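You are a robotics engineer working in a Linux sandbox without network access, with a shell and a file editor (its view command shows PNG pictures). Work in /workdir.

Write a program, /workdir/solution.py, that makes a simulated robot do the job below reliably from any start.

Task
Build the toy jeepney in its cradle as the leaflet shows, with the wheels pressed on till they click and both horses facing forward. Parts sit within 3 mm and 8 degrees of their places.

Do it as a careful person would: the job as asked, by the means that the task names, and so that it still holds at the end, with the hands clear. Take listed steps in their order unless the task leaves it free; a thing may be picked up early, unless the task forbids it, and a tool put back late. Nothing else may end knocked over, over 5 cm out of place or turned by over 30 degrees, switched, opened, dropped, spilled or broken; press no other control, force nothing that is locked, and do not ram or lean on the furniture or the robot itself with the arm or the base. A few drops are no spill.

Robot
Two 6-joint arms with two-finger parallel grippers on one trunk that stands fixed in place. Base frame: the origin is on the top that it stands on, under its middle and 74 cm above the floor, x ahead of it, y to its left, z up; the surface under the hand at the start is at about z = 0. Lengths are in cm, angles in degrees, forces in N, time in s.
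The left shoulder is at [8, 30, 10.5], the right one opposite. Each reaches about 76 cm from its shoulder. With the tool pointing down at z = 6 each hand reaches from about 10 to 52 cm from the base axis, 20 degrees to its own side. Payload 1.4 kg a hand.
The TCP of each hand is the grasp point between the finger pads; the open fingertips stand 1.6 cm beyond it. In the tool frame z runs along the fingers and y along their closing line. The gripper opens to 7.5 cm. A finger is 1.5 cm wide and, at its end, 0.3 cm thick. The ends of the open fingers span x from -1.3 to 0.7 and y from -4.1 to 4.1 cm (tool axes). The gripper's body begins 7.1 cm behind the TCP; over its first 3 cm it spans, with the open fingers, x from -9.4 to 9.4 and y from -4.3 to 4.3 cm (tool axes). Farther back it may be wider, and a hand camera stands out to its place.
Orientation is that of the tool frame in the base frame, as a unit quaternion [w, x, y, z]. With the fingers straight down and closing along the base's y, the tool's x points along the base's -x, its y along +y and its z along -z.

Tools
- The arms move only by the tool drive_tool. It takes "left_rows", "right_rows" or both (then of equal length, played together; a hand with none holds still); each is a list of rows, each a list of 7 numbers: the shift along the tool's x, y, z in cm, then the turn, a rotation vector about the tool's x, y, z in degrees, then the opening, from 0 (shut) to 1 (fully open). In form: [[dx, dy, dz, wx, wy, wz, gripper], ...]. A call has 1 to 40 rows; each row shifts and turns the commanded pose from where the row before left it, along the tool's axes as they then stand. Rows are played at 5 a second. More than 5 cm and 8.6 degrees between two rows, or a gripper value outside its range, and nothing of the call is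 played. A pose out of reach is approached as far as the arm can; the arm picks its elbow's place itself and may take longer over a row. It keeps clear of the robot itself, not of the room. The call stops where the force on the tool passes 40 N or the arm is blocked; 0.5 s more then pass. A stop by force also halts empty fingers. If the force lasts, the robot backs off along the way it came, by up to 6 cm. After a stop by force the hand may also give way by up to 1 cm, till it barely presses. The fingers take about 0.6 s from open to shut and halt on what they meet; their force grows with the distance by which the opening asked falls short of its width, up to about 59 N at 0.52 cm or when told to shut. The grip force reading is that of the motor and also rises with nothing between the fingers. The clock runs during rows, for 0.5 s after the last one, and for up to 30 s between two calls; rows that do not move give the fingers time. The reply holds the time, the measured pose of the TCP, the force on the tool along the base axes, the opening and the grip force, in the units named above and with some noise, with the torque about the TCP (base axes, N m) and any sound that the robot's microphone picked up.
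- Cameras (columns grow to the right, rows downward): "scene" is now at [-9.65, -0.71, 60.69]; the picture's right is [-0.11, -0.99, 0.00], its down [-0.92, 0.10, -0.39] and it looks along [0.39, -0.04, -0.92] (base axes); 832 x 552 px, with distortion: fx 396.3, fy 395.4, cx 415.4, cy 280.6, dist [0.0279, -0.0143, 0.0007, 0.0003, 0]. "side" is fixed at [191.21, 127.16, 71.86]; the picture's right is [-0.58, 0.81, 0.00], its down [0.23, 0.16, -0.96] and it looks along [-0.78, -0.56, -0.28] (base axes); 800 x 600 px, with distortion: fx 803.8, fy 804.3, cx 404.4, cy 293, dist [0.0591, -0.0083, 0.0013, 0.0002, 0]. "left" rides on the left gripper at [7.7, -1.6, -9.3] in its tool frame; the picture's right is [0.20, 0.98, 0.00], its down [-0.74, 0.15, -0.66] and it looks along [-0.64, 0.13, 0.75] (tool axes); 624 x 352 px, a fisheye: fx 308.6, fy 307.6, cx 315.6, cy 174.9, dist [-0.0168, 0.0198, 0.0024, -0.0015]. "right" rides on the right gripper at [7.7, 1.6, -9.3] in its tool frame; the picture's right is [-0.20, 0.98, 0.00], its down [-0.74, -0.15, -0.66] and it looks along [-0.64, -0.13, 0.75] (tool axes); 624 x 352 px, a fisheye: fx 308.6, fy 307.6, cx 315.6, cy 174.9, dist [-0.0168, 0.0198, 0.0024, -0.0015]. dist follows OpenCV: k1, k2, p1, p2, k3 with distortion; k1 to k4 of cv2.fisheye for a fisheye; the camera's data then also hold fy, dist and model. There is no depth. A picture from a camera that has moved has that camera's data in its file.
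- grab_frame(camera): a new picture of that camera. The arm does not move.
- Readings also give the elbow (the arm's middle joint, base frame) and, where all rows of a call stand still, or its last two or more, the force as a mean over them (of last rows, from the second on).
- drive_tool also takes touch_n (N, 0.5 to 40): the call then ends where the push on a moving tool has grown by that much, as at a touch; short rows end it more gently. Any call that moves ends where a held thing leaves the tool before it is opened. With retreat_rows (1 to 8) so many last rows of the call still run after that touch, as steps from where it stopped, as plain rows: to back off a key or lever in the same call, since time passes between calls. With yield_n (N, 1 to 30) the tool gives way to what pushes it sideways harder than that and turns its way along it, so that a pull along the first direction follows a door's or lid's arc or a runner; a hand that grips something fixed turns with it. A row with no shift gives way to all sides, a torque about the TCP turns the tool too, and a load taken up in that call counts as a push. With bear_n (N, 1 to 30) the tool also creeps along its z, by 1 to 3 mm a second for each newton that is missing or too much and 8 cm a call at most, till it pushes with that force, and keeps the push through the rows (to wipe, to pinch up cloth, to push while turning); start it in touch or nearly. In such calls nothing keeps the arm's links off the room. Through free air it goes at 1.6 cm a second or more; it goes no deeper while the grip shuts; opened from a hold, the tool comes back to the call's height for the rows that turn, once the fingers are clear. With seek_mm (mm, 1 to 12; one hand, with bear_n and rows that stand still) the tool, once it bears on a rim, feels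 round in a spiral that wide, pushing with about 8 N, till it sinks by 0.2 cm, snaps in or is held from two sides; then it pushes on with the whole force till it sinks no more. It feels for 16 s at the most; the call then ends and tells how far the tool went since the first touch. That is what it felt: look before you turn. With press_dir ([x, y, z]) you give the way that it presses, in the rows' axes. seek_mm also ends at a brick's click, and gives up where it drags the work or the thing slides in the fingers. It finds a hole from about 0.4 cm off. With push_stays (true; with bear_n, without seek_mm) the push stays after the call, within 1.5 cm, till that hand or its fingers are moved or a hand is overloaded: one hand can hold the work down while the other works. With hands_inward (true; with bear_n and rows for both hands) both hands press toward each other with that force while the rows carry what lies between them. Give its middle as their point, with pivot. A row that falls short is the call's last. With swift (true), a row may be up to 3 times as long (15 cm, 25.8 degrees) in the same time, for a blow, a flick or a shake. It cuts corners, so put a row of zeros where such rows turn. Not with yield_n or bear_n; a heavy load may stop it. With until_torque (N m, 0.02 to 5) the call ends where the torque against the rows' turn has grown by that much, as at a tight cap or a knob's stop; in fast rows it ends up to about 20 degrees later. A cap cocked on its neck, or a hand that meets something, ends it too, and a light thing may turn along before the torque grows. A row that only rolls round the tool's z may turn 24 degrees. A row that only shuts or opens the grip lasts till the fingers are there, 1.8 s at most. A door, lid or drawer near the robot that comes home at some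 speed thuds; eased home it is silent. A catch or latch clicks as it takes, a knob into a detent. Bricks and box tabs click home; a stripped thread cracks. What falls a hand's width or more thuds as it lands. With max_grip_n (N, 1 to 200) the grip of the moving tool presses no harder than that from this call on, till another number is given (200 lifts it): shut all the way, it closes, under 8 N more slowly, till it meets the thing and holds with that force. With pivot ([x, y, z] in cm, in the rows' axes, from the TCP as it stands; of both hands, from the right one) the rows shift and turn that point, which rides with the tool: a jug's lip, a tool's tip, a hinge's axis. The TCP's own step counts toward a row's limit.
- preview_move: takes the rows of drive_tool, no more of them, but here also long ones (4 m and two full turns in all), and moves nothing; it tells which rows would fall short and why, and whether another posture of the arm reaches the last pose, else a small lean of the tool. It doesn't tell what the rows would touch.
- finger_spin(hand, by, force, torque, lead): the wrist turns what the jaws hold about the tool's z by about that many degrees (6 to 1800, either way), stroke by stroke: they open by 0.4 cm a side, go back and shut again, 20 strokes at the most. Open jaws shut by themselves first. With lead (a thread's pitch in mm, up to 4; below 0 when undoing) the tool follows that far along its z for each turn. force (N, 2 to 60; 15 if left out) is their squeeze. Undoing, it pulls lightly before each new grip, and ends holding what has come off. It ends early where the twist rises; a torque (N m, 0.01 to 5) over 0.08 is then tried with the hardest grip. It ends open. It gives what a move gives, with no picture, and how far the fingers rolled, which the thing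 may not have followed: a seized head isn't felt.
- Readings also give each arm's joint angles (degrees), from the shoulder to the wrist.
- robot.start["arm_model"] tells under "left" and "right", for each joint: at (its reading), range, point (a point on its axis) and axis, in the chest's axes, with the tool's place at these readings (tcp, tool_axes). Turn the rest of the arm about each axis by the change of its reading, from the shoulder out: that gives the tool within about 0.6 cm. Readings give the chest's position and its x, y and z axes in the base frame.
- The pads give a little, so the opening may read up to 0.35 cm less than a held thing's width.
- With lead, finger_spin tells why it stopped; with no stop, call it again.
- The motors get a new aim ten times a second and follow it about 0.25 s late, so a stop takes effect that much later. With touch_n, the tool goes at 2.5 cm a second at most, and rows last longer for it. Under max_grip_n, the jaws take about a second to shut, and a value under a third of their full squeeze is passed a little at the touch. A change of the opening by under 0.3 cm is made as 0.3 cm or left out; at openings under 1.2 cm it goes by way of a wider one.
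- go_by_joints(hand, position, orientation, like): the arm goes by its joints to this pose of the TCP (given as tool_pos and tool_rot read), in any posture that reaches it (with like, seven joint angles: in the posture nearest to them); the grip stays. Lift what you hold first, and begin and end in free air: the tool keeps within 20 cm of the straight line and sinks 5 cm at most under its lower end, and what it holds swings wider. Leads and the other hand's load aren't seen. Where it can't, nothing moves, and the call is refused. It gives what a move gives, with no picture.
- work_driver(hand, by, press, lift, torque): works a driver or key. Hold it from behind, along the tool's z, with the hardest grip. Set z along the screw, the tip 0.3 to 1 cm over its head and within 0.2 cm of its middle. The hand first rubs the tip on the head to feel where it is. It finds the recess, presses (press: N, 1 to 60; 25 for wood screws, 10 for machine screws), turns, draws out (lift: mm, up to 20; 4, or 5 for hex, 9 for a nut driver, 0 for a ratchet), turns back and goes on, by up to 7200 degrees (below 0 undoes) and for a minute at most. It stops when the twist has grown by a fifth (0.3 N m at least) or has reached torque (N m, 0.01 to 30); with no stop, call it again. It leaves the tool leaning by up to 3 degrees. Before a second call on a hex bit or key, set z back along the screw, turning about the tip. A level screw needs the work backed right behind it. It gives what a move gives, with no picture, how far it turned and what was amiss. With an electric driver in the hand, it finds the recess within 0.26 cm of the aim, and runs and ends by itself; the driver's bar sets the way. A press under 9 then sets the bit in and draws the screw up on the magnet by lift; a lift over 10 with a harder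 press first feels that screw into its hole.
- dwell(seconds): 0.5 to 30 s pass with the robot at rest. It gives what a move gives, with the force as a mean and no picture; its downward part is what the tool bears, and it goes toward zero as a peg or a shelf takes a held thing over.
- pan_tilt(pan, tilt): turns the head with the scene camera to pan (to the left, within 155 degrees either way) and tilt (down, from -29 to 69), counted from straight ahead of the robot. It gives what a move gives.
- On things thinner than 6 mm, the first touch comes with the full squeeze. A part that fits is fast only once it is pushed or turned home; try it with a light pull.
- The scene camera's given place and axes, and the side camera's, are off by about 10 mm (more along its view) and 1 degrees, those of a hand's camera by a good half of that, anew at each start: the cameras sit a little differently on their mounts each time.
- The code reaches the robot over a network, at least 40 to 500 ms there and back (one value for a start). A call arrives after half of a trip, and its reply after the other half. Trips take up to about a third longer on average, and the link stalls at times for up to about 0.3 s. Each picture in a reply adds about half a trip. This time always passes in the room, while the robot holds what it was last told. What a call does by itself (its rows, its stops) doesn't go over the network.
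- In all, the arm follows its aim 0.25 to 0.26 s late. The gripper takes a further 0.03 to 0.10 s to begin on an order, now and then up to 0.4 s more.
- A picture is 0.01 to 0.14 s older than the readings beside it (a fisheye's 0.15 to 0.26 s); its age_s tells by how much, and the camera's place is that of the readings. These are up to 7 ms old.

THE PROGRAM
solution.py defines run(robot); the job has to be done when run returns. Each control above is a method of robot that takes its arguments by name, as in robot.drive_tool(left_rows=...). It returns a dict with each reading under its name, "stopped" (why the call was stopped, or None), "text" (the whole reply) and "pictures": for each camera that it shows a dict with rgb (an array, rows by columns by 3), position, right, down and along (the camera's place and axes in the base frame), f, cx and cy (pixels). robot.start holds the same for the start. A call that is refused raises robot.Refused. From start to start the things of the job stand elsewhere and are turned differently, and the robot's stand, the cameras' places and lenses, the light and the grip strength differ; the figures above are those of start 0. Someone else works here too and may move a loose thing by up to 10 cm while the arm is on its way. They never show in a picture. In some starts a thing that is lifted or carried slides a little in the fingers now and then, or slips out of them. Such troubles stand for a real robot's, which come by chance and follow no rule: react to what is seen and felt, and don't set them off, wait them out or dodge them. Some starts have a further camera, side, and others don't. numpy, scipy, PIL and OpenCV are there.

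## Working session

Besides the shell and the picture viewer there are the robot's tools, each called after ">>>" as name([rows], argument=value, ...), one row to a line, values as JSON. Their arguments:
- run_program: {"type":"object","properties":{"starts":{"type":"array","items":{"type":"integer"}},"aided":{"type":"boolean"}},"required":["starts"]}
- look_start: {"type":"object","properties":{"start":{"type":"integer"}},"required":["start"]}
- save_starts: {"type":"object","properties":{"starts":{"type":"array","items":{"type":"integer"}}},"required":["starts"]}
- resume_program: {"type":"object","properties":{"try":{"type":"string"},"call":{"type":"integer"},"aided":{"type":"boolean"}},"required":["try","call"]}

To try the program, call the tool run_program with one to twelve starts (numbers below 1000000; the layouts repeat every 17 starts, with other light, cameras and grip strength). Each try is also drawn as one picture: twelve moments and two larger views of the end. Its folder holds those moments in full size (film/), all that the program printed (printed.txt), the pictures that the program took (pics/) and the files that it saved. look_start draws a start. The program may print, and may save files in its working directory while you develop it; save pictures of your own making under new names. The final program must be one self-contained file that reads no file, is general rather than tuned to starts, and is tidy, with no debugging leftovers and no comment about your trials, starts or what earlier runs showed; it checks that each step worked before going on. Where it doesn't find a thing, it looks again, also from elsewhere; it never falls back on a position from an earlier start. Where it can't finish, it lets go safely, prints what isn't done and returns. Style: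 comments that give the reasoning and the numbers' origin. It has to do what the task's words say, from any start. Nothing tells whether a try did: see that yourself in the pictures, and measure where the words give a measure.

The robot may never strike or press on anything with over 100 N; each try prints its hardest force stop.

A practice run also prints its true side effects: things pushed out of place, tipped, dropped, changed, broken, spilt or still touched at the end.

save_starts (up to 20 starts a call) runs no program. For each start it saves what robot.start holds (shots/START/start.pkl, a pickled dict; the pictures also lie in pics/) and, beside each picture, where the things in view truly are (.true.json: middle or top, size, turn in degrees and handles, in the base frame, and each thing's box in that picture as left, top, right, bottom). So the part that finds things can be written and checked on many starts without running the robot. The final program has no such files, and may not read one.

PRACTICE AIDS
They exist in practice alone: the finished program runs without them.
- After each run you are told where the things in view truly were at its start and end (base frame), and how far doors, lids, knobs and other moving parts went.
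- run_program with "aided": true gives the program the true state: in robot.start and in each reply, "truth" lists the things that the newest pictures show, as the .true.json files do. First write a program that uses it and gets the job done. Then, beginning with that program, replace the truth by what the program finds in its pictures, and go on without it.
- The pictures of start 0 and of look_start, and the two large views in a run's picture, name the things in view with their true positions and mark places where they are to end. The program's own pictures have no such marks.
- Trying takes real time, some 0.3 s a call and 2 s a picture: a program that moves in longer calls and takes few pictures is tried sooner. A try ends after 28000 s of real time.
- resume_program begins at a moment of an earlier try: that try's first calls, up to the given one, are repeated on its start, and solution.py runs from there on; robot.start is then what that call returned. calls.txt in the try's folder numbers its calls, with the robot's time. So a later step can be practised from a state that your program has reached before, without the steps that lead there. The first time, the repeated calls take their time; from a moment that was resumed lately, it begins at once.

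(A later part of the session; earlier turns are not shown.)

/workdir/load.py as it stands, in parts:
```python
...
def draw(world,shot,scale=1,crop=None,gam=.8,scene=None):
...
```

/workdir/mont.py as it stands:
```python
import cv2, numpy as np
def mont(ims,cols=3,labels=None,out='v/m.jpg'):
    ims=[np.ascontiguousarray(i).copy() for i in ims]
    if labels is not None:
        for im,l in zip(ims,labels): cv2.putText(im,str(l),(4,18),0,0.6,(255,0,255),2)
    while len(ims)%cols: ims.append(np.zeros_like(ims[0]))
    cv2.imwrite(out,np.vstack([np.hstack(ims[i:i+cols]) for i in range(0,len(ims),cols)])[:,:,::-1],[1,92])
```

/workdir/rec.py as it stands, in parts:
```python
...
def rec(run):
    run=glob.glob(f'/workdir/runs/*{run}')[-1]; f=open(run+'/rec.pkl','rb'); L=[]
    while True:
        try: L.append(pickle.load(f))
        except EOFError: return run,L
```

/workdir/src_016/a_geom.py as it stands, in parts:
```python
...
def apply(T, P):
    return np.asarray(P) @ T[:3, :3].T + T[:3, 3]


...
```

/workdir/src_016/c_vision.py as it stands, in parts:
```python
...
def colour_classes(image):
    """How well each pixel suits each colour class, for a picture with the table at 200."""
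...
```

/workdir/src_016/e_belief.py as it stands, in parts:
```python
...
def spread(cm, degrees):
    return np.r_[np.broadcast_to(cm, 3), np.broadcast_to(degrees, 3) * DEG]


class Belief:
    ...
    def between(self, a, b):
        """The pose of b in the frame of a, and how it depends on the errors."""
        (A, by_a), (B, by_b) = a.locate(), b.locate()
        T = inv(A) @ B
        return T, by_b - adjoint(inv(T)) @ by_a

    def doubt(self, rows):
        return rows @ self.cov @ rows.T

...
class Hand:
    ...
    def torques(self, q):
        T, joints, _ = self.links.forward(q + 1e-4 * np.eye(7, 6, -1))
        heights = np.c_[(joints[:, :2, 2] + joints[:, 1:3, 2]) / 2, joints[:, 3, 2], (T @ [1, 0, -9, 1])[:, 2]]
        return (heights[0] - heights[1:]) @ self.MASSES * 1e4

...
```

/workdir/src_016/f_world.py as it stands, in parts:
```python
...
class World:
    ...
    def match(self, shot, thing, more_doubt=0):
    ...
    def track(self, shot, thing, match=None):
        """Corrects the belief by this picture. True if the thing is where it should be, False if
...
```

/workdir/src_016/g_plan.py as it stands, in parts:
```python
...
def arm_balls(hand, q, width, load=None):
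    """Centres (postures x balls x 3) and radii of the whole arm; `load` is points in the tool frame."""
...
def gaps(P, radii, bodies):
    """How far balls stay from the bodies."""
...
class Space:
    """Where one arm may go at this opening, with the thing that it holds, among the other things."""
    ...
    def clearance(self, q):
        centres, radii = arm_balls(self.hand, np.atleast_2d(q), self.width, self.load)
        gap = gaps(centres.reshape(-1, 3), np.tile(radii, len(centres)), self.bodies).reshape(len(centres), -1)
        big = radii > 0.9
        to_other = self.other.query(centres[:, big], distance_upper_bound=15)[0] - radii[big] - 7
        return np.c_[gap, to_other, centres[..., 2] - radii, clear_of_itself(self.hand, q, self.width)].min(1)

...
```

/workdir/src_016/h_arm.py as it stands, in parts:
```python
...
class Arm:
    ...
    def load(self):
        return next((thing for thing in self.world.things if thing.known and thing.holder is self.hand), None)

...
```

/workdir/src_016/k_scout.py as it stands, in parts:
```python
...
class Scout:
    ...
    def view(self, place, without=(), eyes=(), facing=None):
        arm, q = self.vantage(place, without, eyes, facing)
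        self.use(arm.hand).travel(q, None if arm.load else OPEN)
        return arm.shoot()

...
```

```bash
cd /workdir && cat src/e_belief.py src/f_world.py; cat replay.py dumps.py
```

```text
# ----------------------------------------------------------------------------------------------
# Belief. One Kalman filter holds the arms' errors and the poses of all things. So every picture
# also calibrates the arm, and the doubt about "this part, seen from that slot" is always known.
# ----------------------------------------------------------------------------------------------
def spread(cm, degrees):
    return np.r_[np.broadcast_to(cm, 3), np.broadcast_to(degrees, 3) * DEG]


class Belief:
    SIZE = 200

    def __init__(self):
        self.cov, self.members, self.used = np.zeros((self.SIZE, self.SIZE)), [], 0

    def enrol(self, member, count):
        self.members.append(member)
        self.used += count
        return slice(self.used - count, self.used)

    def rewrite(self, slot, rows, noise):
        """The errors in `slot` become `rows` times the present errors, plus fresh noise."""
        self.cov[slot] = rows @ self.cov
        self.cov[:, slot] = self.cov @ rows.T
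        self.cov[slot, slot] += noise

    def between(self, a, b):
        """The pose of b in the frame of a, and how it depends on the errors."""
        (A, by_a), (B, by_b) = a.locate(), b.locate()
        T = inv(A) @ B
        return T, by_b - adjoint(inv(T)) @ by_a

    def doubt(self, rows):
        return rows @ self.cov @ rows.T

    def learn(self, rows, cov, step, info):
        """Takes in a fit that began with covariance `cov`, made `step` and brought `info`."""
        gain = self.cov @ rows.T
        change = gain @ np.linalg.solve(cov, step)
        self.cov -= gain @ np.linalg.solve(np.eye(len(step)) + info @ cov, info) @ gain.T
        self.cov = (self.cov + self.cov.T) / 2
        for member in self.members:
            member.nudge(change[member.slot])


class Thing:
    """A body whose pose is reckoned in its holder's frame: table (None), hand or other thing."""

    def __init__(self, belief, kind):
        self.belief, self.kind, self.shape = belief, kind, SHAPES.get(kind)
        self.slot = belief.enrol(self, 6)
        self.holder, self.local, self.lost = None, None, False

    @property
    def chain(self):
        """The things that carry it, from the table or hand on, and then itself."""
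        return [*self.holder.chain, self] if isinstance(self.holder, Thing) else [self]

    @property
    def placed(self):
        """It has a pose, even if only the one where it was last seen."""
        return self.chain[0].local is not None

    @property
    def known(self):
        return self.placed and not any(link.lost for link in self.chain)

    @property
    def pose(self):
        return self.local if self.holder is None else self.holder.pose @ self.local

    @property
    def tumbled(self):
        return bool(self.pose[2, 2] < 0.8)

    def locate(self):
        T, rows = (np.eye(4), np.zeros((6, Belief.SIZE))) if self.holder is None else self.holder.locate()
        rows = adjoint(inv(self.local)) @ rows
        rows[:, self.slot] += np.eye(6)
        return T @ self.local, rows

    def nudge(self, step):
        if self.local is not None:
            self.local = self.local @ twist(step)

    def noise(self, sigma):
        """The covariance, in its own axes, for these deviations along its holder's axes.
        A thing in a hand turns about the pads."""
        turn = adjoint(inv(self.local) @ shift(PAD if isinstance(self.holder, Hand) else self.local[:3, 3]))
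        return turn @ np.diag(sigma ** 2) @ turn.T

    def put(self, holder, local, sigma):
        """Forgets what was known and starts afresh."""
        self.holder, self.local, self.lost = holder, local, False
        self.belief.rewrite(self.slot, np.zeros((6, Belief.SIZE)), self.noise(sigma))

    def hand_to(self, holder, sigma):
        """Changes the holder; the thing stays where it is, within `sigma`."""
        self.local, rows = self.locate() if holder is None else self.belief.between(holder, self)
        self.holder = holder
        self.belief.rewrite(self.slot, rows, self.noise(sigma))

    def gripped_by(self, hand, grip, sigma):
        """The pads centre the thing and turn it into line with them; the rest of its pose stays."""
        kept, (T, rows) = np.array([1, 0, 1, 0, 1, 0]), self.belief.between(hand, self)
        off = untwist(shift(-PAD) @ T @ grip @ shift(PAD))
        self.holder, self.local = hand, shift(PAD) @ twist(kept * off) @ shift(-PAD) @ inv(grip)
        rows = adjoint(inv(self.local) @ shift(PAD)) @ np.diag(kept) @ adjoint(shift(-PAD) @ T) @ rows
        self.belief.rewrite(self.slot, rows, self.noise(sigma))

    def turn(self, T):
        """It is where it was thought to be, but turned in a way that its outline doesn't show."""
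        self.local = self.local @ T
        self.belief.rewrite(self.slot, adjoint(inv(T)) @ np.eye(Belief.SIZE)[self.slot], 0)

    def fall(self):
        """It has left the fingers and lies somewhere below them."""
        T = self.pose
        self.holder, self.local, self.lost = None, shift(-apply(T, self.shape.a)[:, 2].min() * UP) @ T, True

    def loosen(self, sigma):
        self.belief.cov[self.slot, self.slot] += self.noise(sigma)


class Hand:
    """Where the fingers truly are, given the joint readings. The errors are those of the joints'
    zeros, their sag under gravity, the arm's foot, and a rest that changes with the posture."""
    DRIFT = spread(0.08, 0.2)
    MASSES = np.array([1.3, 1.0, 0.7, 0.8]) * 0.098     # upper arm, forearm, wrist, hand; N m per cm

    def __init__(self, belief, model):
        self.belief, self.links = belief, Linkage(model)
        self.slot = belief.enrol(self, 24)
        self.errors, self.q, self.width = np.zeros(24), None, None
        zero, sag = np.full(6, 2.0 * DEG), np.array([0, 0.1, 0.15, 0.6, 0.6, 0.6]) * DEG
        belief.cov[self.slot, self.slot] = np.diag(np.r_[zero, sag, spread(0.2, 0.3), self.DRIFT] ** 2)

    def nudge(self, step):
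        self.errors += step

    def stand_at(self, q, width):
        if self.q is not None and q is not self.q:
            kept = 0.98 * np.exp(-np.linalg.norm(q - self.q) / 0.5)
            drift = slice(self.slot.stop - 6, self.slot.stop)
            self.errors[18:] *= kept
            self.belief.rewrite(drift, kept * np.eye(Belief.SIZE)[drift], np.diag(self.DRIFT ** 2) * (1 - kept ** 2))
        self.q, self.width = q, width

    def torques(self, q):
        T, joints, _ = self.links.forward(q + 1e-4 * np.eye(7, 6, -1))
        heights = np.c_[(joints[:, :2, 2] + joints[:, 1:3, 2]) / 2, joints[:, 3, 2], (T @ [1, 0, -9, 1])[:, 2]]
        return (heights[0] - heights[1:]) @ self.MASSES * 1e4

    def bias(self, q):
        return self.errors[:6] + self.errors[6:12] * self.torques(q)

    def pose_at(self, q):
        return twist(self.errors[12:18]) @ self.links.forward(q + self.bias(q))[0][0] @ twist(self.errors[18:])

    def postures(self, T):
        """Joint readings and their room for many true tool poses; good to a few millimetres."""
        return self.links.inverse(inv(twist(self.errors[12:18])) @ T, self.bias(self.q))

    def posture(self, T):
        """The same for one pose, but exact."""
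        q, T = self.q, inv(twist(self.errors[12:18])) @ T @ inv(twist(self.errors[18:]))
        for _ in range(3):
            (q,), (room,) = self.links.inverse(T, self.bias(q))
        return q, room

    @property
    def pose(self):
        return self.pose_at(self.q)

    @property
    def shape(self):
        return hand_shape(round(self.width, 2))

    def locate(self):
        T, by_joint = self.pose, self.links.jacobian(self.q + self.bias(self.q))
        rows = np.zeros((6, Belief.SIZE))
        rows[:, self.slot] = np.c_[by_joint, by_joint * self.torques(self.q), adjoint(inv(T)), np.eye(6)]
        return T, rows


# ----------------------------------------------------------------------------------------------
# The world: which things there are, finding them in pictures, and following them.
# ----------------------------------------------------------------------------------------------
Shot = collections.namedtuple("Shot", "hand q width view")

KEY_COLOUR = {"leaflet": PAPER, "chassis": BLACK, "left board": WOOD, "right board": WOOD, "roof": BLUE,
              "bonnet": RED, "bench": GREEN, "sign": CREAM, "wheel": BLACK, "panel": YELLOW, "windscreen": RED,
              "horse": GLINT}
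LOOK_ALIKE_TURNED = ("bench", "sign", "panel", "windscreen")     # by half a turn about z
ON_TABLE = spread((2, 2, 0.03), (0.2, 0.2, 12))
MODEL_ERROR = np.diag(spread(0.015, 0.1) ** 2)      # what no number of pictures averages out
SIZE_ERROR = 0.04       # cm; blur swells or shrinks an outline, which passes for a change of distance
NUDGED = [spread((0.25, 0.25, 0.1), (1, 1, 2)), spread((1, 1, 0.3), (3, 3, 10))]
SLID = [spread((0.3, 0.02, 0.3), (0.5, 6, 0.5)), spread((0.8, 0.05, 0.8), (2, 20, 2))]
GOOD_SCORE = 0.35
# Plain shapes fit on scraps of other things, so they have to fit better to count as found.
SCORE_TO_FIND = collections.defaultdict(lambda: 0.42, sign=0.62, bench=0.5, horse=0.5, leaflet=0.55)


def quaternion_pose(reading, name):
    return pose(Rotation.from_quat(np.roll(reading[name + "_tool_rot"], -1)).as_matrix(), reading[name + "_tool_pos"])


class World:
    def __init__(self, start):
        self.belief, self.things, self.hands, self.fenced_off = Belief(), [], {}, []
        for name in ("left", "right"):
            hand = self.hands[name] = Hand(self.belief, start["arm_model"][name])
            picture = start["pictures"][name]
            axes = Rotation.from_matrix(np.c_[picture["right"], picture["down"], picture["along"]]).as_matrix()
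            hand.name, hand.tints = name, []
            View(picture, hand.tints)
            hand.camera = Thing(self.belief, "camera")
            hand.camera.put(hand, inv(quaternion_pose(start, name)) @ pose(axes, picture["position"]), spread(0.5, 0.6))
        self.fixtures = [(POLE, np.eye(4))] + [(FOOT, shift(hand.links.foot)) for hand in self.hands.values()]

    def add(self, kind):
        self.things.append(Thing(self.belief, kind))
        return self.things[-1]

    def bodies(self, without=()):
        return self.fixtures + [(t.shape, t.pose) for t in self.things if t.known and t not in without]

    def obstacles(self, without=()):
        """A thing that is lost may well be about where it was, so that place is shunned too."""
        things = [t for t in self.things if t.placed and not any(link in without for link in t.chain)]
        return self.fixtures + self.fenced_off + [(t.shape, t.pose) for t in things]

    @contextlib.contextmanager
    def fence(self, bodies):
        """For a while, these count as obstacles too."""
        self.fenced_off = bodies
        try:
            yield
        finally:
            self.fenced_off = []

    def on_table(self, places, margin):
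        """The table surely spans the outline round all that stands on it."""
        corners = np.vstack([apply(T, shape.skin) for shape, T in self.bodies()])
        outline = cv2.convexHull(corners[corners[:, 2] < 1.5, :2].astype(np.float32))
        return np.array([cv2.pointPolygonTest(outline, (float(x), float(y)), True) > margin for x, y, _ in places])

    def scene(self, hand, without=()):
        """All that the hand's camera may see, in its frame."""
        to_camera, mount = inv(hand.camera.pose), inv(hand.camera.local)
        own = [(SLIDES, mount)] + [(hand.shape, mount)] * (hand not in without)
        return own + [(shape, to_camera @ T) for shape, T in self.bodies(without)]

    def match(self, shot, thing, more_doubt=0):
        shot.hand.stand_at(shot.q, shot.width)
        T, rows = self.belief.between(shot.hand.camera, thing)
        cov = self.belief.doubt(rows) + MODEL_ERROR + more_doubt
        sight = (thing.shape.centre - inv(T)[:3, 3]) * SIZE_ERROR / thing.shape.radius
        cov[:3, :3] += np.outer(sight, sight)
        scene = [(thing.shape, T)] + self.scene(shot.hand, [thing])
        match = Match(shot.view, scene, cov)
        match.rows, match.cov, match.scene = rows, cov, scene
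        return match

    def track(self, shot, thing, match=None):
        """Corrects the belief by this picture. True if the thing is where it should be, False if
        it is not, None if the picture can't tell."""
        match = match or self.match(shot, thing)
        found = bool(match.score > GOOD_SCORE and match.surprise < 6)
        trace("track", self, shot, thing, match, found)
        if found:
            self.belief.learn(match.rows, match.cov, match.step, match.info)
            return True
        # A board that has been moved still covers most of its old place; its long edges decide.
        if thing in self.hands.values() or not match.length:
            return None
        gone = match.length > 250 if thing.kind.endswith("board") else presence(shot.view, match.scene) < 0.5
        return False if gone else None

    def follow(self, shot, thing):
        """Tracks a thing that may have been nudged, or may have slid in the fingers. It takes a good
        view to make out that the chassis has moved in its cradle."""
        match = self.match(shot, thing)
        if match.length > 250 * (thing.kind == "chassis") and (match.score < 0.55 or match.surprise > 4):
            sigmas = SLID if isinstance(thing.holder, Hand) else NUDGED
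            if thing.kind.endswith(("board", "chassis")):       # they stay level, and the cradle has little play
                sigmas = [sigma * (1, 1, 0, 0, 0, 1) for sigma in sigmas[:1 if thing.kind == "chassis" else 2]]
            other, sigma = max(((self.match(shot, thing, thing.noise(sigma)), sigma) for sigma in sigmas), key=lambda pair: pair[0].amount)
            if other.score > max(0.45, match.score + (0.12 if match.surprise < 4 else -0.02)) and other.amount > 0.9 * match.amount:
                thing.loosen(sigma)
                match = None
        return self.track(shot, thing, match)

    def clearness(self, shot, thing):
        """The length (px) of the thing's edges that the picture should show."""
        shot.hand.stand_at(shot.q, shot.width)
        scene = [(thing.shape, inv(shot.hand.camera.pose) @ thing.pose)] + self.scene(shot.hand, [thing])
        return Edges(shot.view, scene, 3, most=60).length

    def track_in(self, shots, thing):
        """Tracks a thing through the clearest of these pictures."""
        for shot in sorted(shots, key=lambda shot: -self.clearness(shot, thing))[:4]:
            self.track(shot, thing)

    def read_sign(self, shot, sign):
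        """Whether the sign's word can be read; if it stands on its head, the belief is set right."""
        shot.hand.stand_at(shot.q, shot.width)
        upright, inverted = lettering(shot.view, inv(shot.hand.camera.pose) @ sign.pose)
        legible = max(upright, inverted) > 0.62 and abs(upright - inverted) > 0.1
        trace("read", upright, inverted)
        if legible and inverted > upright:
            sign.turn(pose(rot([np.pi, 0, 0]), 2 * sign.shape.centre))
        return legible

    def blobs(self, shot, thing):
        """Patches of the thing's colour that nothing known accounts for: (merit, place on the table)."""
        hand, view, stride = shot.hand, shot.view, 2
        hand.stand_at(shot.q, shot.width)
        camera, classes = hand.camera.pose, view.classes[0][::stride, ::stride]
        colour = KEY_COLOUR[thing.kind]
        mask = classes[..., colour] > 150
        if colour in (YELLOW, CREAM):
            mask &= classes[..., colour] > classes[..., WOOD]
        pixels = np.c_[columns, rows] * stride
        rays = view.rays(pixels)
        down = -(rays @ camera[2, :3])
        distance = (camera[2, 3] - thing.shape.centre[2]) / np.maximum(down, 1e-3)
        places = apply(camera, rays * distance[:, None])
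        keep = np.flatnonzero(view.shows(pixels) & (np.linalg.norm(places[:, :2] - (25, 20), axis=1) < 85))
        expected = cast(self.scene(hand, [thing]), rays[keep])[2]
        taken = keep[(expected != TABLE) & ((expected != WOOD) | (colour in (WOOD, GLINT)))]
        known = np.zeros(mask.shape, np.uint8)      # with a rim, since known things are a little off
        known[rows[taken], columns[taken]] = 1
        keep = keep[cv2.dilate(known, np.ones((3, 3)))[rows[keep], columns[keep]] == 0]
        mask = np.zeros(mask.shape, np.uint8)
        mask[rows[keep], columns[keep]] = 1
        labels = cv2.connectedComponents(cv2.dilate(mask, np.ones((3, 3))))[1][rows[keep], columns[keep]]
        sides = np.sort(thing.shape.hi.max(0) - thing.shape.lo.min(0))
        for label in np.flatnonzero(np.bincount(labels) > 5):
            i = keep[labels == label]
            share = (distance[i] ** 2).sum() * (stride / view.focal[0]) ** 2 / (sides[1] * sides[2])
            if 0.08 < share < 2.5:
                yield np.sqrt(len(i)) * min(share, 0.8, 0.8 / share), np.median(places[i, :2], axis=0)

    def fit_at(self, shot, thing, shape, place, rests):
        """The best match for a thing that lies near `place` in one of these ways, turned anyhow."""
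        shot.hand.stand_at(shot.q, shot.width)
        others, rng, tries = self.scene(shot.hand, [thing]), np.random.default_rng(0), []
        (camera, by_camera), loose = shot.hand.camera.locate(), max(0.8, shape.radius / 5)
        for rest in rests:
            half_turn = thing.kind in LOOK_ALIKE_TURNED and rest[2, 2] > 0.9
            for yaw in np.arange(0, 180 if half_turn else 360, 30) * DEG:
                T = flat(*place, yaw) @ rest
                own = adjoint(pose(T[:3, :3].T))
                cov = own @ np.diag(spread((loose, loose, 0.1), (1, 1, 12)) ** 2) @ own.T
                cov += self.belief.doubt(adjoint(inv(T) @ camera) @ by_camera)
                step, merit, _ = rough_step(shot.view, [(shape, inv(camera) @ T)] + others, cov, rng)
                tries.append((merit, inv(camera) @ T @ twist(step), cov, rest))
        matches = []
        for _, T, cov, rest in sorted(tries, key=lambda t: -t[0])[:4]:
            match = Match(shot.view, [(shape, T)] + others, cov / 3)
            T = camera @ match.pose @ inv(rest)
            eye, middle = camera[:3, 3], camera[:3] @ match.pose @ [*shape.centre, 1]
            middle = eye + (middle - eye) * (eye[2] - apply(rest, shape.centre)[2]) / (eye[2] - middle[2])
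            match.shot, match.lying = shot, flat(*middle[:2], yaw_of(T)) @ rest
            matches.append(match)
        return max(matches, key=lambda match: match.evidence)

    def find(self, thing, shots, rests, shape=None, where=None):
        """Searches the pictures for a thing that lies on the table, at places that `where` allows.
        Gives the score of the find, or 0."""
        thing.lost = True
        blobs = [(merit, k, place) for k, shot in enumerate(shots) for merit, place in self.blobs(shot, thing)
                 if where is None or where(place)]
        matches = []
        for _, k, place in sorted(blobs, key=lambda blob: -blob[0])[:8]:
            matches.append(self.fit_at(shots[k], thing, shape or thing.shape, place, rests))
            trace("fit", self, shots[k], thing, matches[-1], place)
            if sum(match.score > 0.5 for match in matches) > 1:
                break
        matches = [match for match in matches if match.score > SCORE_TO_FIND[thing.kind] and match.evidence > 1]
        best = max(matches, key=lambda match: match.evidence, default=None)
        if best is None:
            return 0
        thing.put(None, best.lying, ON_TABLE)
        best.shot.hand.stand_at(best.shot.q, best.shot.width)
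        T, rows = self.belief.between(best.shot.hand.camera, thing)
        cov, info = self.belief.doubt(rows) + MODEL_ERROR, best.info / 4
        step = np.linalg.solve(np.linalg.inv(cov) + info, info @ untwist(inv(T) @ best.pose))
        self.belief.learn(rows, cov, step, info)
        return best.score
"""SRC=src_015 python replay.py RUN n1 n2.. : replays from the checkpoint before, dumps (B, shot, things) just before the study of call n to /tmp/rp/RUN_n.pkl"""
from devrun import *
import devrun,re
run=glob.glob(f'/workdir/runs/*{sys.argv[1]}')[-1]; ns=sorted(map(int,sys.argv[2:])); os.makedirs('/tmp/rp',exist_ok=True)
cks=[(int(c),k) for k,c in re.findall(r'CHECKPOINT (\d+) call (\d+)',open(run+'/log.txt').read())]
n0,k0=max(c for c in cks if c[0]<ns[0])
class Done(BaseException): pass
class P:
    class Refused(Exception): pass
    def __init__(s):
        s.f=open(run+'/rec.pkl','rb'); s.start=pickle.load(s.f)[2]; s.t0=time.time(); s.truth={}; s.clock=0
        for _ in range(n0): pickle.load(s.f)
    def __getattr__(s,k):
        if k.startswith('__') or k=='ch': raise AttributeError(k)
        def call(**a):
            if s.n>=ns[-1]: raise Done
            kk,aa,r=pickle.load(s.f); s.n+=1
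            if kk!=k or set(a)!=set(aa): print('DIVERGED at',s.n); raise Done
            s.truth=r.get('truth',s.truth); return r
        return call
devrun.R=R=P(); devrun.LOG=open('/tmp/rp/log.txt','w'); os.chdir('/tmp/rp'); TR['hook']=lambda w,*a:None if w=='step' else hook(w,*a)
B=restore(f'{run}/ck_{k0}.pkl'); _study=Scout.study
def study(s,shot,*things):
    if R.n in ns:
        for a in s.arms.values(): a.robot=None
        pickle.dump((s,shot,things,R.truth),open(f'/tmp/rp/{sys.argv[1]}_{R.n}.pkl','wb'))
        for a in s.arms.values(): a.robot=R
    return _study(s,shot,*things)
Scout.study=study; parts=list(B.seats)
try:
    for part in parts[int(k0):]:
        if part is parts[8]:
            for small in parts[-3:]: B.fetch_early(small)
        B.mount(part)
    B.make_good(parts[6:])
except Done: pass
from load import *
def dump(name):
    B,shot,things,truth=pickle.load(open(f'/tmp/rp/015_start{name}.pkl','rb'))
    for t in B.world.things: t.shape=SHAPES[t.kind]
    shot.view.classes={0:colour_classes(shot.view.image)}
    return B,shot,things,truth
```

```bash
cd /workdir && export OMP_NUM_THREADS=1 OPENBLAS_NUM_THREADS=1 && cat load.py | head -80; time SRC=src_016 python replay.py 016_start108 302 304 309
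```

```text
import glob,pickle,time,os,sys
TR={'print':False,'log':[]}
def trace(what,*a):
    if 'hook' in TR: TR['hook'](what,*a)
for f in sorted(glob.glob('/workdir/'+os.environ.get('SRC','src')+'/*.py')): exec(compile(open(f).read(),f,'exec'))
np.set_printoptions(precision=2,suppress=True,linewidth=170)
from mont import mont
def draw(world,shot,scale=1,crop=None,gam=.8,scene=None):
    if scene is None:
        shot.hand.stand_at(shot.q,shot.width); scene=world.scene(shot.hand)
    im=cv2.resize((255*np.clip(shot.view.image/255.,0,1)**gam).astype(np.uint8),None,fx=scale,fy=scale,interpolation=cv2.INTER_CUBIC)
    for j in range(len(scene)):
        e=Edges(shot.view,[scene[j]]+scene[:j]+scene[j+1:],3/scale,2000)
        q=np.rint((e.pixels+.5)*scale-.5).astype(int); im[q[:,1],q[:,0]]=(255,0,255)
    if crop: x,y,w,h=[int(c*scale) for c in crop]; im=im[y:y+h,x:x+w]
    return im
NAMES={'jeepney chassis':'chassis','jeepney leaflet':'leaflet','toy roof':'roof','toy bonnet':'bonnet','toy bench':'bench','route sign':'sign','parts board':'board','toy wheel':'wheel','side panel':'panel','toy horse':'horse','windscreen':'windscreen'}
def survey(s):
    start=pickle.load(open(f'/workdir/shots/{s%17}/start.pkl','rb'))
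    _,L=pickle.load(open(sorted(glob.glob(f'/workdir/runs/00[678]_start{s}/log.pkl'))[-1],'rb'))
    tr={}
    for h,r,g in L:
        for t in g['truth']: tr[NAMES.get(t['name']),tuple(t['centre'])]=t
    W=World(start); shots=[]
    for h,r,g in L:
        H=W.hands[h]; shots.append(Shot(H,H.links.inverse(quaternion_pose(r,h))[0][0],r[h+'_width'],View(g['pictures'][h])))
    return W,shots,tr
def true_world(s):
    """World with true poses"""
    import lay
    start=pickle.load(open(f'/workdir/shots/{s}/start.pkl','rb')); tr={}
    for t in lay.things(s): tr[NAMES.get(t['name']),tuple(t['centre'])]=t
    for f in glob.glob(f'/workdir/runs/00[467]_start{s}/log.pkl'):
        L=pickle.load(open(f,'rb'))
        for x in (L[1] if isinstance(L,tuple) else L):
            for t in x[-1].get('truth',[]): tr[NAMES.get(t['name']),tuple(t['centre'])]=t
    W=World(start); z=spread(.01,.01)
    for h,H in W.hands.items(): H.stand_at(np.radians([0,-20,90,80,0,0]),7.5)
    g=lambda k:[t for (kk,_),t in tr.items() if kk==k]
    t=g('chassis')[0]; C=flat(*t['centre'][:2],t['yaw']*DEG); W.add('chassis').put(None,C,z)
    for t in g('panel'):
        side=1 if apply(inv(C),t['centre'])[1]>0 else -1
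        b=W.add('left board' if side>0 else 'right board'); b.put(None,flat(*t['centre'][:2],t['yaw']*DEG)@shift(4,-4*side,0),z)
        for k,T,_ in board_slots(side)[:5 if side>0 else 4]: W.add(k).put(b,T,z)
    for t in g('leaflet')[:1]: W.add('leaflet').put(None,flat(*t['centre'][:2],(t['yaw']+90)*DEG),z)
    if not g('leaflet'): W.add('leaflet').put(None,C@shift(28,-2,0),z)
    for k in ('bench','bonnet','roof','sign'):
        for t in g(k): W.add(k).put(None,flat(*t['centre'][:2],t['yaw']*DEG,.8*(k=='sign' and s==5)),z)
    return W
_wi=World.__init__
def _wi2(s,start):
    _wi(s,start)
    for n,h in s.hands.items(): h.lens=Lens(start['pictures'][n])
World.__init__=_wi2
_vi=View.__init__
View.__init__=lambda s,p,t=None:_vi(s,p,[] if t is None else t)
real	0m14.042s
user	0m13.626s
sys	0m0.295s
```

```bash
cd /workdir && export OMP_NUM_THREADS=1 OPENBLAS_NUM_THREADS=1 && cat > dumps.py <<'E'
from load import *
def dump(name,run='016'):
    B,shot,things,truth=pickle.load(open(f'/tmp/rp/{run}_start{name}.pkl','rb'))
    for t in B.world.things: t.shape=SHAPES[t.kind]
    shot.view.classes={0:colour_classes(shot.view.image)}
    return B,shot,things,truth
E
cat > t84.py <<'E'
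from dumps import *
B,shot,things,truth=dump('108_302'); W=B.world; H=shot.hand
print('q',shot.q/DEG,'torques',H.torques(shot.q))
print('errors',H.errors[:6]/DEG,H.errors[6:12]/DEG,H.errors[12:])
T,rows=W.belief.between(H.camera,B.chassis); print('doubt ch',np.sqrt(W.belief.doubt(rows).diagonal())/spread(1,1))
T,rows=W.belief.between(H.camera,B.sign); print('doubt sign',np.sqrt(W.belief.doubt(rows).diagonal())/spread(1,1))
T,rows=W.belief.between(B.chassis,B.sign); print('sign in ch',T[:3,3],np.sqrt(W.belief.doubt(rows).diagonal())/spread(1,1))
ims=[draw(W,shot)]
print(Space(W,H,OPEN).clearance(shot.q))
c,r=arm_balls(H,shot.q[None],OPEN)
for t in W.things:
    if t.known:
        g=gaps(c[0],r,[(t.shape,t.pose)]); 
        if g.min()<3: print(t.kind,g.min(),g.argmin(),len(g),r[g.argmin()],apply(inv(H.pose),c[0,g.argmin()]))
W.track(shot,H)
for t in (B.leaflet,B.roof,B.chassis,B.sign):
    m=W.match(shot,t); print(t.kind,m.score,m.surprise,m.length,m.step/spread(1,1))
cv2.imwrite('v/m.jpg',cv2.resize(ims[0],None,fx=2,fy=2)[...,::-1])
E
SRC=src_016 python t84.py
```

```text
q [-19.02  64.74  16.95  79.8  -15.01  39.83] torques [ 0.   12.19  4.82  0.24 -0.1  -0.01]
errors [-1.46 -0.45 -0.19  2.35  1.7   0.36] [0.   0.07 0.07 0.22 0.35 0.34] [ 0.03  0.04 -0.2  -0.   -0.01 -0.    0.   -0.   -0.   -0.    0.    0.  ]
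doubt ch [0.11 0.11 0.11 0.21 0.21 0.27]
doubt sign [0.09 0.09 0.09 0.25 0.24 0.24]
sign in ch [17.62 11.37 -0.04] [0.07 0.06 0.02 0.15 0.13 0.21]
[2.57]
roof 2.5701263238450363 61 108 1.2986052631578946 [-0.49 -4.96 -5.4 ]
leaflet 0.019557773904050824 0.7041882854593353 232.55999999999995 [-0.03  0.09 -0.03  0.    0.02  0.03]
roof 0.07830160275320652 2.101512706202049 176.59281172507065 [ 0.09  0.08 -0.08 -0.69  1.43  1.21]
chassis 0.05705917725982096 1.1200925665852257 174.26851406248062 [-0.01 -0.08  0.08 -0.05  0.01 -0.04]
sign 0.007858675830669605 0.9788107059138524 288.75 [-0.04 -0.    0.09 -0.    0.04  0.  ]
```

View /workdir/v/m.jpg

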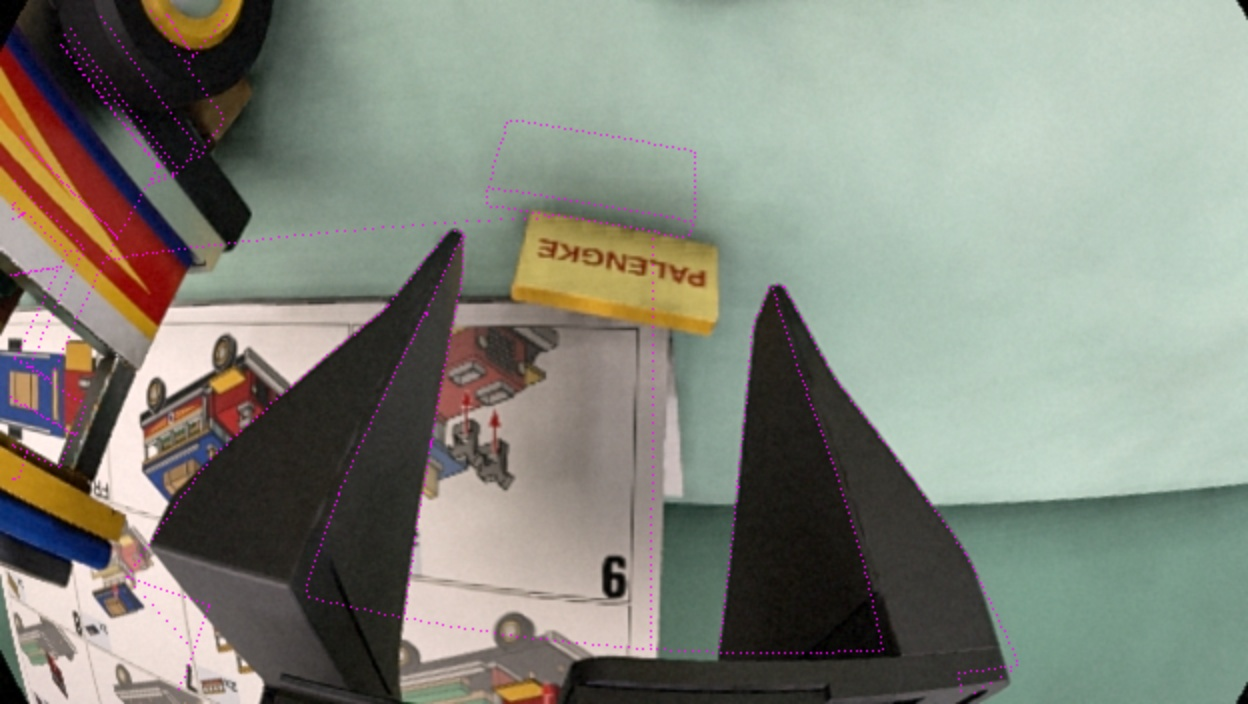

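```bash
cd /workdir && export OMP_NUM_THREADS=1 OPENBLAS_NUM_THREADS=1 && cat rec.py; cat > t85.py <<'E'
from load import *
from rec import rec
run,L=rec('016_start108')
for n in range(299,317):
    k,a,r=L[n]
    print(n,k,{x:r.get(x) for x in ('clock','left_tool_pos','left_joint angles','left_ft_force','left_torque')} if k!='grab_frame' else {x:np.round(r['pictures']['left'][x],2) for x in ('position','along','age_s')})
    if n in (301,302,305): print('   ',r['text'][:900])
E
SRC=src_016 python t85.py
```

```text
import pickle,glob
def rec(run):
    run=glob.glob(f'/workdir/runs/*{run}')[-1]; f=open(run+'/rec.pkl','rb'); L=[]
    while True:
        try: L.append(pickle.load(f))
        except EOFError: return run,L
299 drive_tool {'clock': 659.6, 'left_tool_pos': [34.89, 9.86, 20.74], 'left_joint angles': [27.4, 8.9, 0.0, 77.4, 76.5, 87.0, 57.6], 'left_ft_force': [-1.8, 0.9, -2.0], 'left_torque': [-0.06, 0.0, -0.03]}
300 grab_frame {'position': array([26.73,  6.32, 29.16]), 'along': array([ 0.67,  0.3 , -0.68]), 'age_s': np.float64(0.18)}
301 drive_tool {'clock': 673.3, 'left_tool_pos': [56.27, 11.0, 7.22], 'left_joint angles': [19.0, 64.6, 0.0, 17.3, 79.7, 75.0, -39.8], 'left_ft_force': [-2.4, 2.3, 1.3], 'left_torque': [0.05, -0.09, 0.01]}
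    clock: 673.3
left_tool_pos: [56.27, 11.0, 7.22]
left_tool_rot: [0.18, 0.499, 0.842, -0.098]
left_ft_force: [-2.4, 2.3, 1.3]
left_torque: [0.05, -0.09, 0.01]
left_width: 6.29
left_grip_force: 0.0
left_joint angles: [19.0, 64.6, 0.0, 17.3, 79.7, 75.0, -39.8]
left_elbow: [30.39, 21.61, 21.8]
right_tool_pos: [27.93, -35.92, 27.51]
right_tool_rot: [0.281, 0.126, 0.951, -0.037]
right_ft_force: [0.1, -0.3, 0.9]
right_torque: [-0.02, 0.04, -0.03]
right_width: 7.51
right_grip_force: 0.1
right_joint angles: [-15.0, -20.1, 0.0, 88.0, 79.3, 90.0, 0.0]
right_elbow: [-0.8, -28.21, 35.29]
left joints allow a turn about the tool's z of: [70.0, 0.0]
chest position: [0.0, 0.0, 10.5]
chest axes: [[1.0, 0.0, 0.0], [0.0, 1.0, 0.0], [0.0, 0.0, 1.0]]
302 grab_frame {'position': array([49.46, 19.74, 12.65]), 'along': array([ 0.55, -0.71, -0.43]), 'age_s': np.float64(0.19)}
    taken
303 drive_tool {'clock': 685.6, 'left_tool_pos': [56.63, 6.79, 8.5], 'left_joint angles': [34.4, 58.2, 0.0, 33.9, 75.8, 109.0, -105.9], 'left_ft_force': [-5.4, 4.0, -1.6], 'left_torque': [-0.07, -0.02, 0.04]}
304 grab_frame {'position': array([57.56, 11.49, 19.72]), 'along': array([-0.09, -0.39, -0.92]), 'age_s': np.float64(0.18)}
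305 drive_tool {'clock': 689.1, 'left_tool_pos': [55.42, 7.29, 8.42], 'left_joint angles': [34.7, 46.7, 0.0, 56.1, 61.5, 109.2, -107.3], 'left_ft_force': [8.3, -6.0, 4.5], 'left_torque': [0.03, 0.45, 0.32]}
    clock: 689.1
left_tool_pos: [55.42, 7.29, 8.42]
left_tool_rot: [0.01, 0.916, 0.34, 0.213]
left_ft_force: [8.3, -6.0, 4.5]
left_torque: [0.03, 0.45, 0.32]
left_width: 2.58
left_grip_force: 0.1
left_joint angles: [34.7, 46.7, 0.0, 56.1, 61.5, 109.2, -107.3]
left_elbow: [23.49, 17.91, 28.61]
right_tool_pos: [27.94, -35.91, 27.52]
right_tool_rot: [0.281, 0.126, 0.951, -0.037]
right_ft_force: [-0.3, 0.3, 1.2]
right_torque: [0.0, 0.02, -0.04]
right_width: 7.51
right_grip_force: 0.1
right_joint angles: [-15.0, -20.1, 0.0, 88.0, 79.2, 90.0, 0.0]
right_elbow: [-0.8, -28.21, 35.29]
left joints allow a turn about the tool's z of: [10.0, -50.0]
chest position: [0.0, 0.0, 10.5]
chest axes: [[1.0, 0.0, 0.0], [0.0, 1.0, 0.0], [0.0, 0.0, 1.0]]
306 drive_tool {'clock': 690.5, 'left_tool_pos': [55.3, 7.51, 8.57], 'left_joint angles': [34.5, 45.9, 0.0, 57.2, 61.1, 109.2, -107.4], 'left_ft_force': [-1.9, 1.0, 0.3], 'left_torque': [0.03, 0.27, 0.62]}
307 drive_tool {'clock': 691.6, 'left_tool_pos': [55.3, 7.57, 8.48], 'left_joint angles': [34.5, 46.1, 0.0, 57.1, 61.3, 109.2, -107.4], 'left_ft_force': [0.7, -0.1, 1.0], 'left_torque': [0.11, 0.47, 0.84]}
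308 drive_tool {'clock': 693.1, 'left_tool_pos': [55.61, 7.78, 6.47], 'left_joint angles': [33.9, 47.4, 0.0, 59.1, 58.7, 108.5, -108.5], 'left_ft_force': [6.5, -8.0, 5.7], 'left_torque': [0.23, 1.07, 1.16]}
309 grab_frame {'position': array([56.39, 12.67, 17.65]), 'along': array([-0.08, -0.4 , -0.91]), 'age_s': np.float64(0.21)}
310 drive_tool {'clock': 696.5, 'left_tool_pos': [54.63, 9.15, 5.23], 'left_joint angles': [33.4, 45.6, 0.0, 64.5, 57.6, 109.0, -110.1], 'left_ft_force': [11.2, -10.3, 2.8], 'left_torque': [0.36, 0.57, 0.76]}
311 drive_tool {'clock': 697.6, 'left_tool_pos': [54.47, 9.21, 5.68], 'left_joint angles': [33.5, 45.0, 0.0, 64.7, 57.7, 109.1, -108.7], 'left_ft_force': [3.9, -3.2, -2.0], 'left_torque': [0.13, 0.17, 0.47]}
312 drive_tool {'clock': 698.7, 'left_tool_pos': [54.46, 9.23, 5.8], 'left_joint angles': [33.5, 45.0, 0.0, 64.3, 58.1, 109.1, -108.6], 'left_ft_force': [7.0, -6.2, 1.0], 'left_torque': [0.15, 0.23, 0.42]}
313 drive_tool {'clock': 700.6, 'left_tool_pos': [55.47, 9.12, 4.29], 'left_joint angles': [32.9, 45.5, 0.0, 67.7, 51.6, 109.1, -109.9], 'left_ft_force': [4.4, -6.8, 3.8], 'left_torque': [0.43, 0.64, 0.64]}
314 drive_tool {'clock': 701.9, 'left_tool_pos': [55.54, 9.2, 4.34], 'left_joint angles': [32.8, 45.5, 0.0, 67.6, 51.5, 109.2, -110.0], 'left_ft_force': [2.4, -5.7, 4.0], 'left_torque': [0.38, 0.57, 0.68]}
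315 drive_tool {'clock': 704.4, 'left_tool_pos': [53.51, 8.76, 7.4], 'left_joint angles': [34.6, 44.2, 0.0, 61.9, 62.6, 109.6, -108.0], 'left_ft_force': [3.1, -1.1, -1.5], 'left_torque': [-0.03, 0.2, 0.15]}
316 grab_frame {'position': array([54.77, 13.1 , 18.76]), 'along': array([-0.11, -0.36, -0.93]), 'age_s': np.float64(0.18)}
```

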